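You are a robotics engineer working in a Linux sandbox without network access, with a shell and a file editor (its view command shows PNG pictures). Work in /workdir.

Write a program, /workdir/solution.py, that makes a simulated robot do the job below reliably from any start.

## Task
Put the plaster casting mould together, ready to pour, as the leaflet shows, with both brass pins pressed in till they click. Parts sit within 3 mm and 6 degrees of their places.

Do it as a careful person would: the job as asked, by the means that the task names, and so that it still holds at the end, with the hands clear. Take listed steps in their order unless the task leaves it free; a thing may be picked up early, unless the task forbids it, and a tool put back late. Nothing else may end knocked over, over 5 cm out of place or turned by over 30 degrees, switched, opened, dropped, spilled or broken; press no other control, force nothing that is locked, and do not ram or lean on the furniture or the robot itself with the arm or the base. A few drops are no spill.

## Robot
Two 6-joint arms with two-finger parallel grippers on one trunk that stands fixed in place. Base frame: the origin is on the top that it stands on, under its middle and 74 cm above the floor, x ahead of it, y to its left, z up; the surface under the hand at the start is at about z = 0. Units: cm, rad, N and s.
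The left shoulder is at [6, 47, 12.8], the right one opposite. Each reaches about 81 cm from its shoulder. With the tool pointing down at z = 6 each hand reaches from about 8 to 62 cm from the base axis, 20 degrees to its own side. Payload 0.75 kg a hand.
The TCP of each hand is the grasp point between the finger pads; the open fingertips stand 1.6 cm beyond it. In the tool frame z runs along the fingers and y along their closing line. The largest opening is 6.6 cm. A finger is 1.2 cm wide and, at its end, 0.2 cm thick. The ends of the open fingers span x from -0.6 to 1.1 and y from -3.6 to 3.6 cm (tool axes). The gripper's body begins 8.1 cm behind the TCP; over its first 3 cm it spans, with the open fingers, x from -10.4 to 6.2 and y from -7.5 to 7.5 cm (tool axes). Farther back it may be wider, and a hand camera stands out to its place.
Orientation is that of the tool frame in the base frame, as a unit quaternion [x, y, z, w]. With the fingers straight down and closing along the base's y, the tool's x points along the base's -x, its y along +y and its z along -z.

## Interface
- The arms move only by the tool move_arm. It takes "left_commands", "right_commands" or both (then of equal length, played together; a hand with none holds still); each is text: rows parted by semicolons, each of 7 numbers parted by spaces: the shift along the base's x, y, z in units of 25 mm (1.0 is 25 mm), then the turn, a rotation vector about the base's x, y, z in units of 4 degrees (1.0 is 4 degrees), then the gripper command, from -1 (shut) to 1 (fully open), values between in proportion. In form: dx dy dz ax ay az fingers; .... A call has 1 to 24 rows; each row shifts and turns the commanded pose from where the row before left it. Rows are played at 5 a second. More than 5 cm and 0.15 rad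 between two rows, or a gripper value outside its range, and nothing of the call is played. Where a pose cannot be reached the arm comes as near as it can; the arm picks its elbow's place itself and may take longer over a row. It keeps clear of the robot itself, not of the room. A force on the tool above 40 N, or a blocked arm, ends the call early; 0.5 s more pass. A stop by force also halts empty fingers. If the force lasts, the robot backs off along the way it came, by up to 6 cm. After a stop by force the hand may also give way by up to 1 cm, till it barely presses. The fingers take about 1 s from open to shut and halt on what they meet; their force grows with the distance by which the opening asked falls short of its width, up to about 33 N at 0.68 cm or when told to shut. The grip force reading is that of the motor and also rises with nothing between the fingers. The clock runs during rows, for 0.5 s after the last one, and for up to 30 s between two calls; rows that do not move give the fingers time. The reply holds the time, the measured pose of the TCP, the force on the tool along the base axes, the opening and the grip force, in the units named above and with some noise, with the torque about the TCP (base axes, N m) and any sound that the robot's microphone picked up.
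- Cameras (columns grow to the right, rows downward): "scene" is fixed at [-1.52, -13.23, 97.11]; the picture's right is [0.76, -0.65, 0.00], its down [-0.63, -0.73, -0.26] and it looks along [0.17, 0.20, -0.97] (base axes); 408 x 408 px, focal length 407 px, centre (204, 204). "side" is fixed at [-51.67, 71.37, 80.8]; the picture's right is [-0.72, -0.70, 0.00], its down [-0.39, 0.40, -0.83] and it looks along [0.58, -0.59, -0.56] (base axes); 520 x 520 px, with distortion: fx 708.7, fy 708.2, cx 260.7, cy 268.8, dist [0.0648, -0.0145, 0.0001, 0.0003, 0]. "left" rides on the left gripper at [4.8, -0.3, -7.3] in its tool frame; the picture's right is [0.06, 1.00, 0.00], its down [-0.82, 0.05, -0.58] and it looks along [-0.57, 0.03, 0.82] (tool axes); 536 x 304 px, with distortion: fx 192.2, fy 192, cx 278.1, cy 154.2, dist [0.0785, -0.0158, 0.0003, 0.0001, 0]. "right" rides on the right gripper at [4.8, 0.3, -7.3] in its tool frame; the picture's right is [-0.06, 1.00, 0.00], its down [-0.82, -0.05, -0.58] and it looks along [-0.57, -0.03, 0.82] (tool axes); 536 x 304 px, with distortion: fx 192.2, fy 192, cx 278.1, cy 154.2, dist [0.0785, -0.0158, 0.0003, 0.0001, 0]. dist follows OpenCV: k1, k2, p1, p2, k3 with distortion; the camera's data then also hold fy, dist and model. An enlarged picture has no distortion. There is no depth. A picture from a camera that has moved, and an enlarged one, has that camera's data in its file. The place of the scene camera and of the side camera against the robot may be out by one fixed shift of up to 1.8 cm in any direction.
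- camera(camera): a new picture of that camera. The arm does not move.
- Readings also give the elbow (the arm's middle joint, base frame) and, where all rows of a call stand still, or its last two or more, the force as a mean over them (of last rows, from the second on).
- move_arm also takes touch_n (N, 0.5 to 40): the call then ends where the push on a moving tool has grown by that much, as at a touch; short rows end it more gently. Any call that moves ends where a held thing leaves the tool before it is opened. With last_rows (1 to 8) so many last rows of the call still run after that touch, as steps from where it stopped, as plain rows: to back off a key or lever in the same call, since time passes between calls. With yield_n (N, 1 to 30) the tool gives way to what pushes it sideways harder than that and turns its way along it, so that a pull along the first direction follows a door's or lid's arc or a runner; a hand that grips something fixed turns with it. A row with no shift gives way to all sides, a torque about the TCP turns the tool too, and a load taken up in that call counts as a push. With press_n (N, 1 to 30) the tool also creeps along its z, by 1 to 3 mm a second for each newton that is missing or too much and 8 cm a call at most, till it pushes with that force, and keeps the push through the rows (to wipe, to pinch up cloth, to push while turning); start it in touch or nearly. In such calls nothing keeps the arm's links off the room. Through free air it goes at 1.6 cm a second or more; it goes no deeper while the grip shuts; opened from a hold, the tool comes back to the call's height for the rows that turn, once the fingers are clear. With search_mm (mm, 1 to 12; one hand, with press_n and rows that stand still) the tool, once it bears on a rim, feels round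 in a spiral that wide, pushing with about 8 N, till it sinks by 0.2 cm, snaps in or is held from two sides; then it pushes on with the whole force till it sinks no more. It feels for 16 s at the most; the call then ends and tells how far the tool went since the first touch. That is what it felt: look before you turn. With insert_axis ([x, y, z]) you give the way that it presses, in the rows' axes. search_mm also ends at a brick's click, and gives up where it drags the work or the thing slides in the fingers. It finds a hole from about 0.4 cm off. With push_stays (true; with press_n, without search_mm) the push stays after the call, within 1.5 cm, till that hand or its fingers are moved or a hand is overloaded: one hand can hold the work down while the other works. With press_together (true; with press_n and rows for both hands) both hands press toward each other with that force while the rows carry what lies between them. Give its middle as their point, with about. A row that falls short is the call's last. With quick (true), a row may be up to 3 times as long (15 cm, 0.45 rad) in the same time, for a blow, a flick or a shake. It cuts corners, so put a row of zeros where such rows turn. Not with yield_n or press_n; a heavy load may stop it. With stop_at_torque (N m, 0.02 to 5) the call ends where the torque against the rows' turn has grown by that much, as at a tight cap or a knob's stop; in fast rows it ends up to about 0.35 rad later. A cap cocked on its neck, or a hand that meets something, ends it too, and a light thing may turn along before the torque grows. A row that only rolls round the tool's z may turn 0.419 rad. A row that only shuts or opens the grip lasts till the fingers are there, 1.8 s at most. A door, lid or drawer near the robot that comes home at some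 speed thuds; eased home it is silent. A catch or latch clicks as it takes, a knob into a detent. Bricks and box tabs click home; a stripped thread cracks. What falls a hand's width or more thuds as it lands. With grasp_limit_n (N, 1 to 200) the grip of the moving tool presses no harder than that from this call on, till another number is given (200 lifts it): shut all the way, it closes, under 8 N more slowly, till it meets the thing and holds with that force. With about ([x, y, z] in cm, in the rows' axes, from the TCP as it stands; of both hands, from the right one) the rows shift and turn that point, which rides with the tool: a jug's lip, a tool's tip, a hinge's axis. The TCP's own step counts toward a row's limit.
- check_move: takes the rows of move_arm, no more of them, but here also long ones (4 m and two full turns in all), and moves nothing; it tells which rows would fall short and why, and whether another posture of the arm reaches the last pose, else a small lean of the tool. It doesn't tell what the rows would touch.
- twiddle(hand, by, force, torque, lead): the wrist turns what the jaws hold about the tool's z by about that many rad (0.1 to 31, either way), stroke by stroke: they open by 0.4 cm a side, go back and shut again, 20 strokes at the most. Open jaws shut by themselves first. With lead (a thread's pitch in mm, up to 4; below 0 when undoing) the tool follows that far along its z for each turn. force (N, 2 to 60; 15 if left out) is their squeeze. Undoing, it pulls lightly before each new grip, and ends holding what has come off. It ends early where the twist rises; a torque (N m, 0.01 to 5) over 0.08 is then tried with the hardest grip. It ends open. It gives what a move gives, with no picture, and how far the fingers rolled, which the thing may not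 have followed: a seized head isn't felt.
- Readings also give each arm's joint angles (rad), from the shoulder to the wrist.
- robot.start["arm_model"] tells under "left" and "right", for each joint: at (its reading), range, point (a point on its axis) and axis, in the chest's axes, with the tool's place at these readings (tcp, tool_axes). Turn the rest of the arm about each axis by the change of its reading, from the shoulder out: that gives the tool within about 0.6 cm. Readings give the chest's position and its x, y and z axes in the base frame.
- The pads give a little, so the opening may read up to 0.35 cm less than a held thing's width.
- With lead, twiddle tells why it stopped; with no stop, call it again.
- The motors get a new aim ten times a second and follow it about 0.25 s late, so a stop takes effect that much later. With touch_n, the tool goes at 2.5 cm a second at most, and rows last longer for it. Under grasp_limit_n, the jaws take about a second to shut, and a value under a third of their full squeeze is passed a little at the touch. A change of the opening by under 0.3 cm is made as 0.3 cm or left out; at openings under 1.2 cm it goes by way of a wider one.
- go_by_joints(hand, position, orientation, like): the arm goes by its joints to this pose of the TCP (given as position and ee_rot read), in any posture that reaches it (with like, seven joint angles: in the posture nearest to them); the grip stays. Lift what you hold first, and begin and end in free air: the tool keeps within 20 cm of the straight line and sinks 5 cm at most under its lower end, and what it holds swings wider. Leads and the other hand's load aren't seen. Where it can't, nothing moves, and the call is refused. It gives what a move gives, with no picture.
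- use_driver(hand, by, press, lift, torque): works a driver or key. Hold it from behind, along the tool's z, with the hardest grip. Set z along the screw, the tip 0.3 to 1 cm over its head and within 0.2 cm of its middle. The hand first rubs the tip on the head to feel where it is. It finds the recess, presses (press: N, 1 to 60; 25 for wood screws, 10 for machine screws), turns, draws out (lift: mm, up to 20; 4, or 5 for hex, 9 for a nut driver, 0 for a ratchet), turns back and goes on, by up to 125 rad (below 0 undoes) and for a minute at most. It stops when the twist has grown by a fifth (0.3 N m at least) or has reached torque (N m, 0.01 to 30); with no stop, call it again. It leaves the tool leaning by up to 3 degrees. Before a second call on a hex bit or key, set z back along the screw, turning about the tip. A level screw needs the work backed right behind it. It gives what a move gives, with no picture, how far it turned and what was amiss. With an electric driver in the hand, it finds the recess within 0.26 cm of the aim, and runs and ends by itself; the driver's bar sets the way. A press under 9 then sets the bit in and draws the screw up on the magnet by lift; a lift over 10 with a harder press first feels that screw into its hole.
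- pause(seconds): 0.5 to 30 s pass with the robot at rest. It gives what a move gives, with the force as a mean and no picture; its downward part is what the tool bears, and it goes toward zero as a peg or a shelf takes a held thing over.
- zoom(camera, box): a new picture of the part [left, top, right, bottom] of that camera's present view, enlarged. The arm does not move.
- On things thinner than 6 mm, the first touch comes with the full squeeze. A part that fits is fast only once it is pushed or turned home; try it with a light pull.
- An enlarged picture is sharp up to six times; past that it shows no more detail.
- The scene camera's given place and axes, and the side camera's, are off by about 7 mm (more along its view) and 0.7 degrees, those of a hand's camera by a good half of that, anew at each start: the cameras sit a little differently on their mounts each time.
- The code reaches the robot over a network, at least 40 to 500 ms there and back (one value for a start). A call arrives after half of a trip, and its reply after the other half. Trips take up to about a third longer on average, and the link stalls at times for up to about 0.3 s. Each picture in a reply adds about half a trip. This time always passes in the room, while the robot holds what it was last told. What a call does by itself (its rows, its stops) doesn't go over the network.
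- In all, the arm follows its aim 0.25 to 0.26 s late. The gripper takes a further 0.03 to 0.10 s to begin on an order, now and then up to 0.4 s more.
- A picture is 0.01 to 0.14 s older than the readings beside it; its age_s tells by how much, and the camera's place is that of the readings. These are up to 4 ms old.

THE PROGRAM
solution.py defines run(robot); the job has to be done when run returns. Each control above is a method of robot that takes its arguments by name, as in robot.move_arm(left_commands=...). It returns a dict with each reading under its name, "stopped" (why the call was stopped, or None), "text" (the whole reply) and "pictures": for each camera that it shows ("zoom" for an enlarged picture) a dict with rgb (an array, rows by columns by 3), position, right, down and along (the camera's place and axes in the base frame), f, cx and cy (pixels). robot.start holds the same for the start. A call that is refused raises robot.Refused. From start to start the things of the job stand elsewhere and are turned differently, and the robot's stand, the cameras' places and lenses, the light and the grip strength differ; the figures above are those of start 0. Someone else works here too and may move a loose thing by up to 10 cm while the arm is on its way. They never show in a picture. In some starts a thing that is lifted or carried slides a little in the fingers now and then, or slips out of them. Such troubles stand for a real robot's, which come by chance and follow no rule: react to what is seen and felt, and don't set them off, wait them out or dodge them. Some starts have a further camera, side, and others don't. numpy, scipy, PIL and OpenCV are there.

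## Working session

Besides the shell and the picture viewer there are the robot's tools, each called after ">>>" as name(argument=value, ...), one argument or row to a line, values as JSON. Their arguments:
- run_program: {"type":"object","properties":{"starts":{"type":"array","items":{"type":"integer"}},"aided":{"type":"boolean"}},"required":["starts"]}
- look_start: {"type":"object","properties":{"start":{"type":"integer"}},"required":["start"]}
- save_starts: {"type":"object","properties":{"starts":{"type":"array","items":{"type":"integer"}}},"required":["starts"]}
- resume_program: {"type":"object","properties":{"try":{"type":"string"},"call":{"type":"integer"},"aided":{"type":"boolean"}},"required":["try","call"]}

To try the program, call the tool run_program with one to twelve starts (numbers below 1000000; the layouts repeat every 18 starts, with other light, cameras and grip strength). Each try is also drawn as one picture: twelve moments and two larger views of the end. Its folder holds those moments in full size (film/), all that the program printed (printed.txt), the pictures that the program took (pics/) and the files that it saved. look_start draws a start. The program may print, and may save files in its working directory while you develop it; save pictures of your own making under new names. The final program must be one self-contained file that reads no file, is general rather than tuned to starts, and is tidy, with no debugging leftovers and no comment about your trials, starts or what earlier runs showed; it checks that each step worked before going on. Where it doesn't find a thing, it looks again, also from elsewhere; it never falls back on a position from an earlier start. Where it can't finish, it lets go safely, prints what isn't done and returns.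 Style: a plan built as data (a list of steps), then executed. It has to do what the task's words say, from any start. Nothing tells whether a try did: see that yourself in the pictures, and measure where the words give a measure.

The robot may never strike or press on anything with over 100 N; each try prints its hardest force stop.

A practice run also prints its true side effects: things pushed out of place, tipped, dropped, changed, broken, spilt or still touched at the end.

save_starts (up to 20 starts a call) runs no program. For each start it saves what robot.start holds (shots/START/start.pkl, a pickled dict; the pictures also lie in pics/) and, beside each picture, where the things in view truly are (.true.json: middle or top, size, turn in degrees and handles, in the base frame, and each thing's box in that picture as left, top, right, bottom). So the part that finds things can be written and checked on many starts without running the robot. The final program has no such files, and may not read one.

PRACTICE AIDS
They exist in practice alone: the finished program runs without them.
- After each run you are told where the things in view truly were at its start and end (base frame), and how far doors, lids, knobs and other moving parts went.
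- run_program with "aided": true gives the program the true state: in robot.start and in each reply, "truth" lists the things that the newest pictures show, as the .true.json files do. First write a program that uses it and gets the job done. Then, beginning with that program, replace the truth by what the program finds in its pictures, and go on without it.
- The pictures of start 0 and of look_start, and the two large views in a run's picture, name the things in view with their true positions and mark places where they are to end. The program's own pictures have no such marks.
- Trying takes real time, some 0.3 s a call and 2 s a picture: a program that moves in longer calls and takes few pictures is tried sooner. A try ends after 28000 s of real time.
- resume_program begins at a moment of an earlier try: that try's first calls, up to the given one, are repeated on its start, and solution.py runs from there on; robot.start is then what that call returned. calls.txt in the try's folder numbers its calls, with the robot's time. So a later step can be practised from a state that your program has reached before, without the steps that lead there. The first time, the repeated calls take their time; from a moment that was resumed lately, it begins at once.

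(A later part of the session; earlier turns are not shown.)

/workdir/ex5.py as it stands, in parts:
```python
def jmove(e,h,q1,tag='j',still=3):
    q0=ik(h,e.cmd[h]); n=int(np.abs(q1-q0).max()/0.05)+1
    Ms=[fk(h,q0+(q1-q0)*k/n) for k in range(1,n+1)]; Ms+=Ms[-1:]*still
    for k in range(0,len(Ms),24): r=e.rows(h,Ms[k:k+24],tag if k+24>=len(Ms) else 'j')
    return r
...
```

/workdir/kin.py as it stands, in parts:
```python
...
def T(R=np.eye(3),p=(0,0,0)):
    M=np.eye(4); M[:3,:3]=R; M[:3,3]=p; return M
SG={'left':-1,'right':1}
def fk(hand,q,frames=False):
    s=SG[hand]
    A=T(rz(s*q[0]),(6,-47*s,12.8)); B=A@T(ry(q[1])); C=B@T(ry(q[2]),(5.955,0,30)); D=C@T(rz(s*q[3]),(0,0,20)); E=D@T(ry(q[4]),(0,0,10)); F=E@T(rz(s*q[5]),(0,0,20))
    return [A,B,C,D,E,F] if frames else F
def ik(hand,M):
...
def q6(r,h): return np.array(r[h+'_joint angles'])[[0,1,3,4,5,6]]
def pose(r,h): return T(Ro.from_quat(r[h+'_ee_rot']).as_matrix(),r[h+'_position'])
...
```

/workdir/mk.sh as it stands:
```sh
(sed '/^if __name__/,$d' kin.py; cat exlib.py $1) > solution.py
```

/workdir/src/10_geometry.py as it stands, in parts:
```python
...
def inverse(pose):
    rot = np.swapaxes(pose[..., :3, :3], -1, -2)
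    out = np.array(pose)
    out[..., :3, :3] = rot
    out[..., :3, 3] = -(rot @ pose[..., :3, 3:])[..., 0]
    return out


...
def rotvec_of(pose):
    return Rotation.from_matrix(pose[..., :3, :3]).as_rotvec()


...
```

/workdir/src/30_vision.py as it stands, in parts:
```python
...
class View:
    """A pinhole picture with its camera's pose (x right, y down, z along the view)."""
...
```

>>> run_program(
  starts=[1,2],
  aided=true,
)

```text
start 1: the program crashed; ended at 49 s after 30 calls; force stops 0; side effects: none; picture: runs/011_start1/film.png
truly, at the start (base frame, cm): mould foot middle [15.0, -2.5, 2.6], turned -90.0 degrees; mould half middle [3.4, -26.1, 5.8], turned -134.0 degrees; seam clamp middle [2.8, 24.1, 1.6], turned 26.0 degrees; mould half middle [5.4, 15.9, 6.3], turned -65.0 degrees; seam clamp middle [24.2, 21.6, 3.2], turned -9.0 degrees; plaster collar middle [26.1, -18.8, 2.8], turned -171.0 degrees; slip funnel middle [29.2, -26.2, 3.6], turned -174.0 degrees; locating pin middle [24.8, 3.2, 1.8], turned -95.0 degrees; locating pin middle [31.4, -18.1, 1.8], turned 111.0 degrees; mould leaflet middle [45.2, -7.2, 13.3], turned -91.0 degrees; mould ware board middle [19.0, -2.5, 1.9], turned -90.0 degrees; teal t-shirt middle [31.8, -51.5, 3.5], its own corners (two of the hem, then the upper outer ends) [[23.8, -50.9, 0.2], [31.7, -48.9, 0.1], [33.6, -61.3, 0.1], [25.8, -44.1, 0.3]], the middle of its top edge [41.1, -56.7, 0.2], 18% lying open; blue towel middle [37.7, 44.1, 1.9], its own corners [[43.4, 52.3, 0.1], [48.4, 37.6, 0.2], [38.8, 36.6, 2.9], [26.3, 48.1, 0.1]], 25% lying open
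truly, at the end (base frame, cm): mould foot middle [15.0, -2.5, 2.6], turned -90.0 degrees; mould half middle [3.4, -26.1, 5.8], turned -134.0 degrees; seam clamp middle [2.8, 24.1, 1.6], turned 26.0 degrees; mould half middle [5.4, 15.9, 6.3], turned -65.0 degrees; seam clamp middle [24.2, 21.6, 3.2], turned -9.0 degrees; plaster collar middle [26.1, -18.8, 2.8], turned -171.0 degrees; slip funnel middle [29.2, -26.2, 3.6], turned -174.0 degrees; locating pin middle [24.8, 3.2, 1.8], turned -95.0 degrees; locating pin middle [31.4, -18.1, 1.8], turned 111.0 degrees; mould leaflet middle [45.2, -7.2, 13.3], turned -91.0 degrees; mould ware board middle [19.0, -2.5, 1.9], turned -90.0 degrees; blue towel middle [37.7, 44.1, 1.9], its own corners [[43.4, 52.3, 0.1], [48.4, 37.6, 0.2], [38.8, 36.6, 2.9], [26.3, 48.1, 0.1]], 25% lying open; teal t-shirt middle [31.8, -51.5, 3.5], its own corners (two of the hem, then the upper outer ends) [[23.8, -50.9, 0.2], [31.7, -48.9, 0.1], [33.6, -61.3, 0.1], [25.8, -44.1, 0.3]], the middle of its top edge [41.1, -56.7, 0.2], 18% lying open
Traceback (most recent call last):
  File "solution.py", line 67, in run
    jmove(e,h,q+s*.06,'wig',2); e.rows(h,[e.cmd[h]]*3,'wig2'); e.rows(h,[e.cmd[h]]*8,'wig3')
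    ~~~~~^^^^^^^^^^^^^^^^^^^^^
  File "solution.py", line 57, in jmove
    for k in range(0,len(Ms),24): r=e.rows(h,Ms[k:k+24],tag if k+24>=len(Ms) else 'j')
                                    ~~~~~~^^^^^^^^^^^^^^^^^^^^^^^^^^^^^^^^^^^^^^^^^^^^
  File "solution.py", line 35, in rows
    return s.rec(tag,s.robot.move_arm(**{h+'_commands':';'.join(out)},**kw))
                     ~~~~~~~~~~~~~~~~^^^^^^^^^^^^^^^^^^^^^^^^^^^^^^^^^^^^^^
Refused: row 1 steps farther than a row can; nothing moved

start 2: the program crashed; ended at 49 s after 30 calls; force stops 0; side effects: none; picture: runs/011_start2/film.png
truly, at the start (base frame, cm): mould foot middle [15.0, -2.5, 2.6], turned -90.0 degrees; mould half middle [4.6, -23.0, 6.1], turned 37.0 degrees; seam clamp middle [28.9, 28.7, 3.2], turned -174.0 degrees; mould half middle [3.9, 21.7, 6.0], turned -87.0 degrees; seam clamp middle [20.2, 27.2, 3.2], turned -130.0 degrees; plaster collar middle [30.6, -25.8, 2.8], turned 13.0 degrees; slip funnel middle [18.5, -22.0, 3.6], turned 67.0 degrees; locating pin middle [28.7, -14.1, 1.8], turned 101.0 degrees; locating pin middle [26.1, -6.0, 1.8], turned -128.0 degrees; mould leaflet middle [49.3, 9.6, 13.3], turned -90.0 degrees; mould ware board middle [19.0, -2.5, 1.9], turned -90.0 degrees; blue towel middle [37.7, 44.1, 1.9], its own corners [[43.4, 52.3, 0.1], [48.4, 37.6, 0.2], [38.8, 36.6, 2.9], [26.3, 48.1, 0.1]], 25% lying open
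truly, at the end (base frame, cm): mould foot middle [15.0, -2.5, 2.6], turned -90.0 degrees; mould half middle [4.6, -23.0, 6.1], turned 37.0 degrees; seam clamp middle [28.9, 28.7, 3.2], turned -174.0 degrees; mould half middle [3.9, 21.7, 6.0], turned -87.0 degrees; seam clamp middle [20.2, 27.2, 3.2], turned -130.0 degrees; plaster collar middle [30.6, -25.8, 2.8], turned 13.0 degrees; slip funnel middle [18.5, -22.0, 3.6], turned 67.0 degrees; locating pin middle [28.7, -14.1, 1.8], turned 101.0 degrees; locating pin middle [26.1, -6.0, 1.8], turned -128.0 degrees; mould leaflet middle [49.3, 9.6, 13.3], turned -90.0 degrees; mould ware board middle [19.0, -2.5, 1.9], turned -90.0 degrees; blue towel middle [37.7, 44.1, 1.9], its own corners [[43.4, 52.3, 0.1], [48.4, 37.6, 0.2], [38.8, 36.6, 2.9], [26.3, 48.1, 0.1]], 25% lying open; teal t-shirt middle [31.8, -51.5, 3.5], its own corners (two of the hem, then the upper outer ends) [[23.8, -50.9, 0.2], [31.7, -48.9, 0.1], [33.6, -61.3, 0.1], [25.8, -44.2, 0.3]], the middle of its top edge [41.1, -56.7, 0.2], 18% lying open
Traceback (most recent call last):
  File "solution.py", line 67, in run
    jmove(e,h,q+s*.06,'wig',2); e.rows(h,[e.cmd[h]]*3,'wig2'); e.rows(h,[e.cmd[h]]*8,'wig3')
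    ~~~~~^^^^^^^^^^^^^^^^^^^^^
  File "solution.py", line 57, in jmove
    for k in range(0,len(Ms),24): r=e.rows(h,Ms[k:k+24],tag if k+24>=len(Ms) else 'j')
                                    ~~~~~~^^^^^^^^^^^^^^^^^^^^^^^^^^^^^^^^^^^^^^^^^^^^
  File "solution.py", line 35, in rows
    return s.rec(tag,s.robot.move_arm(**{h+'_commands':';'.join(out)},**kw))
                     ~~~~~~~~~~~~~~~~^^^^^^^^^^^^^^^^^^^^^^^^^^^^^^^^^^^^^^
Refused: row 1 steps farther than a row can; nothing moved
```

```bash
cd /workdir && sed -i 's|max()/0.05)+1|max()/0.031)+1|' ex5.py && sh mk.sh ex5.py && cat > t8.py <<'E'
from dev import *
import kin
np.set_printoptions(precision=1)
def jac(h,q):
    F=kin.fk(h,q,True); s=kin.SG[h]; p=F[5][:3,3]
    ax=[F[0][:3,2]*s,F[1][:3,1],F[2][:3,1],F[3][:3,2]*s,F[4][:3,1],F[5][:3,2]*s]
    return np.array([np.r_[np.cross(a,p-f[:3,3])/100,a] for a,f in zip(ax,F)]).T
h='right'; d=sorted(glob.glob('runs/*'))[-1]; L=pickle.load(open(d+'/log.pkl','rb')); n=0;E=[];Tq=[]
for t,c,r in L:
    if t=='chk':
        if 'short' in r['text'] or 'body' in r['text']: print(c,r['text'][:100])
        continue
    if t=='j' and h+'_mean force' not in r: continue
    e=(kin.ik(h,c[h])-kin.ik(h,kin.pose(r,h)))*1e3; tq=jac(h,kin.q6(r,h)).T@np.r_[r.get(h+'_mean force',r[h+'_ft_force']),r[h+'_torque']]
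    n+=t=='rev'
    if t=='rev' and n>12 or t=='wig2' and n>0: continue
    print(t,e,(tq*10).round(0),r['stopped'] or '')
E
```

```text
(no output)
```

>>> run_program(
  starts=[2],
  aided=true,
)

```text
start 2: the program ran to its end; ended at 179 s after 124 calls; force stops 1, the hardest at 40 N; side effects: class tee is still touched; picture: runs/012_start2/film.png
truly, at the start (base frame, cm): mould foot middle [15.0, -2.5, 2.6], turned -90.0 degrees; mould half middle [4.6, -23.0, 6.1], turned 37.0 degrees; seam clamp middle [28.9, 28.7, 3.2], turned -174.0 degrees; mould half middle [3.9, 21.7, 6.0], turned -87.0 degrees; seam clamp middle [20.2, 27.2, 3.2], turned -130.0 degrees; plaster collar middle [30.6, -25.8, 2.8], turned 13.0 degrees; slip funnel middle [18.5, -22.0, 3.6], turned 67.0 degrees; locating pin middle [28.7, -14.1, 1.8], turned 101.0 degrees; locating pin middle [26.1, -6.0, 1.8], turned -128.0 degrees; mould leaflet middle [49.3, 9.6, 13.3], turned -90.0 degrees; mould ware board middle [19.0, -2.5, 1.9], turned -90.0 degrees; blue towel middle [37.7, 44.1, 1.9], its own corners [[43.4, 52.3, 0.1], [48.4, 37.6, 0.2], [38.8, 36.6, 2.9], [26.3, 48.1, 0.1]], 25% lying open
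truly, at the end (base frame, cm): mould foot middle [15.0, -2.5, 2.6], turned -90.0 degrees; mould half middle [4.6, -23.0, 6.1], turned 37.0 degrees; seam clamp middle [28.9, 28.7, 3.2], turned -174.0 degrees; mould half middle [3.9, 21.7, 6.0], turned -87.0 degrees; seam clamp middle [20.2, 27.2, 3.2], turned -130.0 degrees; plaster collar middle [30.6, -25.8, 2.8], turned 13.0 degrees; slip funnel middle [18.5, -22.0, 3.6], turned 67.0 degrees; locating pin middle [28.7, -14.1, 1.8], turned 101.0 degrees; locating pin middle [26.1, -6.0, 1.8], turned -128.0 degrees; teal t-shirt middle [31.1, -53.2, 2.8], its own corners (two of the hem, then the upper outer ends) [[23.5, -51.0, 0.2], [31.3, -50.1, 0.2], [32.8, -62.4, 0.1], [25.7, -44.3, 0.2]], the middle of its top edge [41.8, -57.4, 0.2], 18% lying open; mould leaflet middle [49.3, 9.6, 13.3], turned -90.0 degrees; mould ware board middle [19.0, -2.5, 1.9], turned -90.0 degrees; folded teal t-shirt middle [16.3, -76.3, 1.0], turned -91.0 degrees; folded teal t-shirt middle [15.5, -76.8, 3.1], turned -89.0 degrees; blue towel middle [37.7, 44.1, 1.9], its own corners [[43.4, 52.3, 0.1], [48.4, 37.6, 0.2], [38.8, 36.6, 2.9], [26.3, 48.1, 0.1]], 25% lying open
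```

```bash
cd /workdir && python3 t8.py | sed 's/  */ /g'
```

```text
sync [ 1.3 -5.9 -20.9 -1.7 5.6 0.8] [-1. 7. 21. -1. 17. -0.] 
j [ -7.3 -20.8 -6.3 4.3 1.2 -8.8] [ 2. 1. -16. 1. -12. 0.] 
wig [ 6.7 -5. -1.8 2. 1.6 1.9] [-1. -6. -5. -1. -1. -0.] 
wig2 [ 6.1 -5.8 -1.7 2.6 0.5 1.4] [-2. -7. -5. -2. 0. -0.] 
wig3 [ 5.7 -5.2 -3.3 2.6 1.6 1.1] [-2. -5. -4. -1. -0. -0.] 
wig [ -8.3 -16.6 -22.7 0.4 -0.9 -8.3] [1. 8. 7. 2. 1. 0.] 
wig2 [ -8. -17. -20.8 0.4 -2.3 -7.9] [1. 9. 8. 1. 1. 0.] 
wig3 [ -7.9 -18.7 -16.9 0.3 -4.6 -7.6] [2. 8. 7. 2. 1. 0.] 
wig [ 5.9 -6.5 -0.2 2. 1.6 3.1] [-0. -5. -5. -1. -1. -1.] 
wig2 [ 5.7 -6. -1.4 2. 2.3 3. ] [-2. -7. -6. -2. -1. -0.] 
wig3 [ 6.1 -7.3 -1.2 1. 0.8 3.3] [-2. -6. -4. -1. 0. -0.] 
rev [ 1.2 -13. -6.1 1.2 -5.9 -1.2] [-1. -0. 5. -1. 2. -1.] 
rev [ -3.8 -17.9 -10.5 -0.5 -3.9 -7.8] [0. 3. 6. 1. 2. 1.] 
rev [ -3.7 -21.6 -12.9 2.2 -1.8 -3. ] [ 1. 8. 6. 1. -1. 1.] 
rev [ -3.5 -26.6 -11.6 -2.3 -7.1 -2.9] [ 2. 9. 7. 1. -1. 1.] 
rev [ -3.4 -22.5 -16.7 1.5 -3. -0.1] [ 1. 9. 4. 1. -2. -1.] 
rev [ -6.1 -23.1 -17.1 -0.6 -2.9 -6.6] [ 1. 10. 6. 1. -1. 1.] 
rev [ -3. -21.4 -18.8 -5.2 -1. -3.5] [ 3. 8. 6. 2. -1. 0.] 
rev [ -8.4 -24.7 -14.3 0.5 -6.3 -6.1] [ 2. 10. 7. 1. -1. 0.] 
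rev [ -5.6 -22. -17.9 1.6 -2.8 -8.8] [ 1. 8. 6. 1. -0. 1.] 
rev [ -4.8 -22.2 -16.6 -3.7 -1.9 -6.1] [ 1. 10. 7. 1. -1. 1.] 
rev [ -8.5 -25.1 -13.4 0.2 -7. -7. ] [ 2. 11. 8. 2. -1. 0.] 
rev [ -4.4 -20.8 -15.6 2.1 0.7 -4.2] [ 3. 7. 1. 2. -2. -1.] 
j [ 3.1 -11.1 -13.6 8.6 -5.1 0.5] [10. 2. 16. -2. 16. -0.] 
wig [ -2.4 -14.9 -8.5 8.5 -2.7 -0.5] [ 2. -7. -2. 0. 2. -0.] 
wig3 [ -1.8 -16.1 -7.2 5.7 -4.1 0.5] [12. 2. 15. -3. 14. -1.] 
wig [ -0.5 -38.4 -8.3 4.3 -10.8 -9.1] [ 1. 18. 10. -2. 2. 1.] 
wig3 [ -0.5 -33.1 -9.8 5.9 -1.1 -12.5] [-11. 5. -13. 1. -16. 0.] 
wig [ 1.4 -13.4 2.8 9.9 -6.2 -0.4] [ 0. -11. -6. 1. -0. -1.] 
wig3 [ 0.9 -13.3 0.9 10.8 -6.5 -2.5] [ 3. -8. -1. 0. 3. -1.] 
j [ -0.9 -17.2 -1.7 -0.3 -6.7 -10.1] [ 3. 1. -13. -2. -8. 0.] 
j [ -0.1 -16.8 -1.8 -2.8 -6.1 -8.3] [ 5. 1. -13. -1. -9. 0.] 
wig [ 0.8 -4.8 -0.1 1.5 -2.6 -1.6] [-1. -6. -8. -4. -1. -1.] 
wig3 [ 0.2 -4.5 -1.5 1.2 -3.8 -2.1] [-1. -6. -7. -3. -1. -0.] 
wig [ -5.4 -18.9 -16.4 -0.3 -9.4 -6. ] [ 2. 9. 10. 4. 2. 1.] 
wig3 [ -5.5 -15.8 -15.9 1.2 -7.6 -10.1] [ 3. 9. 6. 3. -1. 0.] 
wig [ 3.4 -2.8 -2.9 -0.5 -0.6 -0.8] [ 0. -6. -8. -3. -2. -0.] 
wig3 [ 3.3 -3.4 -3.6 -1.2 -1.6 -1.1] [-1. -5. -4. -3. -0. -1.] 
j [ -9.6 1.6 -17.6 9.6 5.3 -12.6] [ 5. 0. 12. -2. 6. 1.] 
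 [ -7.2 0.6 -3.6 8.1 4.3 -13.7] [ 0. -6. -5. 2. 1. 0.] 
press [ -6.8 -0.3 -3.2 5.5 3. -11.8] [ 0. -7. -5. 2. 2. 0.] 
press [-5.6 0.2 -5.1 3.4 5.7 -8.1] [ -3. -12. -10. 2. 1. 0.] 
press [ -0.5 16.2 -2.9 4.2 -14.3 -11.1] [ -7. -51. -9. 3. 21. 1.] 
press [ 6.5 23. -19.9 4.4 -23.4 -6.3] [ -6. -58. 19. -5. 40. 2.] 
press [ 10.7 28.5 -31.2 12.9 -37.6 -8.1] [ -5. -67. 36. -9. 55. -0.] stopped in row 3 (right hand): the force on the tool passed its limit at 40 N (the readings are from after the stop); the commanded pose is now the measured one
press [ 14.6 30.9 -37.2 10. -33.9 -3.2] [ 4. 2. 15. -3. 7. -0.] 
press [ 10.1 19.5 -17.4 11.2 -37.5 -14.9] [ -7. -10. -25. 6. -9. 0.] 
press [ 8.8 20.7 -18.7 8.9 -36.6 -14.4] [ -6. -10. -26. 7. -10. 0.] 
press [ 8.6 22.8 -21.4 10.6 -35.4 -9.4] [ -6. -7. -25. 7. -9. 0.] 
press [ 7.7 26.7 -24.9 8.2 -30. -11.8] [ -5. -7. -24. 6. -9. 0.] 
press [ 6.1 26.5 -24.3 10.8 -32.8 -11.7] [ -4. -6. -21. 6. -8. 0.] 
press [ 5.5 26.7 -23.4 11.5 -33.3 -13.2] [ -4. -4. -21. 6. -8. 0.] 
press [ 10.8 41.1 -41.2 13.2 -29.3 -5.7] [ 4. 2. 13. -3. 6. -1.] 
press [ 14.8 38. -40.1 12.9 -30.9 -4.2] [ 4. 1. 14. -3. 7. -0.] 
press [ 15. 38. -43.8 10.3 -28.4 -1.8] [ 2. -2. 14. -4. 8. -0.] 
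press [ 12. 35.1 -35.1 15.5 -30.5 -5.1] [-7. -5. 3. -5. 3. -1.] 
press [ 14.6 29.7 -28.2 16.7 -35.4 -3.7] [-5. -3. -8. -1. -4. -1.] 
press [ 31.8 32.2 -30.7 14.4 -29.1 -1.4] [-19. -13. -18. -3. -7. -1.] 
press [ 19.5 31.4 -30.4 12.4 -31.4 -2.5] [-12. -6. -14. -1. -6. -1.] 
press [ 2.9 34. -33.5 12. -28.6 -14.8] [ 0. -1. -1. 2. -1. 1.] 
press [ 0.9 37.8 -39.3 10.6 -26.2 -14.2] [3. 0. 7. 0. 3. 1.] 
press [ 4.3 39.8 -42.3 11.2 -28.6 -12.8] [ 6. 1. 13. -1. 7. 1.] 
press [ 3.5 39.9 -42. 11.2 -30.3 -14.1] [ 5. 1. 14. -1. 7. 1.] 
press [ 6.4 40.8 -42.8 10.2 -31.3 -12.1] [ 6. 1. 14. -0. 8. 1.] 
press [ 5.7 38.3 -41. 13.6 -31. -10.3] [ 7. 2. 15. -1. 8. 1.] 
press [ 6.4 38.9 -41. 11.8 -30.9 -11.1] [ 6. 1. 14. -0. 7. 1.] 
press [ 5.4 35.1 -39. 13.8 -33.3 -10.4] [ 6. 0. 12. 0. 7. 1.] 
```

```bash
cd /workdir && cat > t9.py <<'E'
from dev import *
import kin
np.set_printoptions(precision=2)
h='right'; L=pickle.load(open('runs/012_start2/log.pkl','rb'))
D=[];R=[];n=0
for t,c,r in L:
    if t=='chk': 
        if c[1]==0: print(r['text'][:150])
        continue
    q=kin.q6(r,h); F=kin.fk(h,q); P=kin.pose(r,h); D.append((P[:3,3]-F[:3,3])*10); R.append(rotvec_of(P@inverse(F))*1e3)
    if t.startswith('wig') and n<9 or t=='rev' and n<21: n+=1; print(t,((kin.ik(h,c[h])-q)*1e3).round(1),r[h+'_position'],r[h+'_ee_rot'],D[-1])
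print(np.mean(D,0),np.std(D,0),np.mean(R,0),np.std(R,0))
L=pickle.load(open('runs/010_start7/log.pkl','rb'))
for t,c,r in L:
    if t=='pose': rr=r
    if t in('fing','fingz','z'):
        p=list(r['pictures'].values())[0]; v=View.of(p); M=inverse(kin.fk(h,kin.q6(rr,h)))@v.pose; print(t,p['position'],p['along'],M[:3,3],rotvec_of(M)*1e3)
E
python3 t9.py | sed 's/  */ /g'
```

```text
wig [ 6. -5. -3. 2. 1. 1.] [38.59, -57.56, 22.54] [-0.025, 0.995, 0.06, -0.075] [ 0.26 -0.34 0.3 ]
wig2 [ 6. -5. -3. 2. 1. 1.] [38.58, -57.55, 22.52] [-0.025, 0.995, 0.06, -0.076] [ 0.16 -0.24 0.1 ]
wig3 [ 6. -5. -5. 2. 1. 1.] [38.57, -57.53, 22.49] [-0.025, 0.995, 0.06, -0.076] [ 0.44 -0.17 0.33]
wig [ -8. -18. -20. 1. -4. -6.] [38.63, -64.17, 29.27] [-0.021, 0.997, -0.059, 0.049] [ 0.12 0.2 -0.27]
wig2 [ -8. -18. -20. 1. -4. -6.] [38.63, -64.18, 29.31] [-0.021, 0.997, -0.059, 0.049] [0.12 0.1 0.13]
wig3 [ -8. -18. -18. 1. -4. -6.] [38.66, -64.2, 29.37] [-0.021, 0.997, -0.059, 0.049] [0.17 0.02 0.09]
wig [ 7. -6. -1. 1. 3. 4.] [38.64, -57.55, 22.53] [-0.026, 0.995, 0.06, -0.075] [-0.03 0.2 0.08]
wig2 [ 6. -6. -1. 1. 3. 4.] [38.63, -57.54, 22.51] [-0.026, 0.995, 0.06, -0.075] [-0.24 -0.02 -0.12]
wig3 [ 6. -8. -3. 1. 1. 3.] [38.62, -57.53, 22.48] [-0.026, 0.995, 0.061, -0.076] [ 0.23 -0.12 0.72]
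rev [ 1. -13. -8. 1. -4. -2.] [38.56, -57.62, 22.46] [-0.026, 0.995, 0.059, -0.078] [-0.04 -0.1 0.57]
rev [ -4. -18. -11. -1. -2. -7.] [38.68, -57.73, 22.45] [-0.025, 0.995, 0.056, -0.075] [-0.31 -0.05 0.23]
rev [ -4. -21. -13. 3. -2. -5.] [38.74, -58.1, 22.53] [-0.027, 0.996, 0.051, -0.071] [ 0.13 0.01 -0.2 ]
rev [ -4. -26. -13. -2. -7. -2.] [38.79, -58.32, 22.7] [-0.027, 0.996, 0.05, -0.068] [ 0.27 -0.21 0.17]
rev [ -4. -23. -16. 2. -3. -1.] [38.75, -58.68, 22.98] [-0.028, 0.997, 0.043, -0.061] [-0.22 -0.04 -0. ]
rev [ -5. -24. -17. -1. -3. -6.] [38.84, -58.86, 23.24] [-0.026, 0.997, 0.039, -0.055] [0.03 0.32 0.27]
rev [ -3. -22. -19. -5. -1. -3.] [38.86, -59.18, 23.55] [-0.026, 0.998, 0.036, -0.047] [-0. 0.04 0.27]
rev [ -8. -24. -15. 1. -6. -6.] [38.93, -59.42, 23.87] [-0.027, 0.998, 0.029, -0.044] [ 0.21 0.16 -0.03]
rev [ -5. -23. -17. 1. -4. -7.] [38.89, -59.83, 24.16] [-0.024, 0.999, 0.023, -0.037] [-0. 0.08 0.06]
rev [ -4. -23. -15. -4. -3. -5.] [38.98, -60.08, 24.5] [-0.025, 0.999, 0.02, -0.029] [-0.08 0.26 -0.2 ]
rev [ -8. -25. -15. -0. -5. -7.] [39.01, -60.33, 24.81] [-0.026, 0.999, 0.014, -0.026] [-0.03 0.18 0.46]
rev [ -4. -21. -16. 2. 1. -3.] [39.01, -60.83, 25.21] [-0.025, 1.0, 0.006, -0.016] [0.05 0.12 0.19]
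every row is in reach
every row is in reach
every row is in reach
[-0.03 -0.03 0.21] [0.25 0.31 0.29] [ 0.02 -0.03 -0.36] [0.89 1.25 1.08]
fing [ 47.63 -12.72 12.05] [ 0.72 0.47 -0.51] [ 4.85 0.27 -7.29] [-471.42 -497.01 1573.96]
fingz [ 47.63 -12.71 12.05] [ 0.72 0.47 -0.51] [ 4.85 0.28 -7.29] [-471.54 -496.97 1573.91]
fing [ 47.6 -12.63 12.06] [ 0.72 0.47 -0.51] [ 4.89 0.19 -7.25] [-468.74 -496.49 1574.94]
fingz [ 47.6 -12.62 12.06] [ 0.72 0.47 -0.51] [ 4.88 0.2 -7.25] [-468.79 -496.56 1574.9 ]
fing [ 47.68 -12.63 12.05] [ 0.72 0.47 -0.51] [ 4.82 0.21 -7.33] [-471.92 -498.49 1573.25]
fingz [ 47.68 -12.63 12.05] [ 0.72 0.47 -0.51] [ 4.82 0.21 -7.33] [-471.92 -498.49 1573.25]
fing [ 47.65 -12.66 12.05] [ 0.72 0.47 -0.51] [ 4.83 0.21 -7.33] [-470.86 -498.25 1573.52]
fingz [ 47.65 -12.66 12.05] [ 0.72 0.47 -0.51] [ 4.83 0.21 -7.33] [-470.93 -498.26 1573.5 ]
z [ 47.65 -12.66 12.05] [ 0.72 0.47 -0.51] [ 4.83 0.21 -7.33] [-470.96 -498.28 1573.45]
z [ 47.65 -12.65 12.05] [ 0.72 0.47 -0.51] [ 4.82 0.22 -7.33] [-470.96 -498.28 1573.45]
z [ 47.65 -12.65 12.05] [ 0.72 0.47 -0.51] [ 4.82 0.22 -7.33] [-471.03 -498.23 1573.4 ]
```

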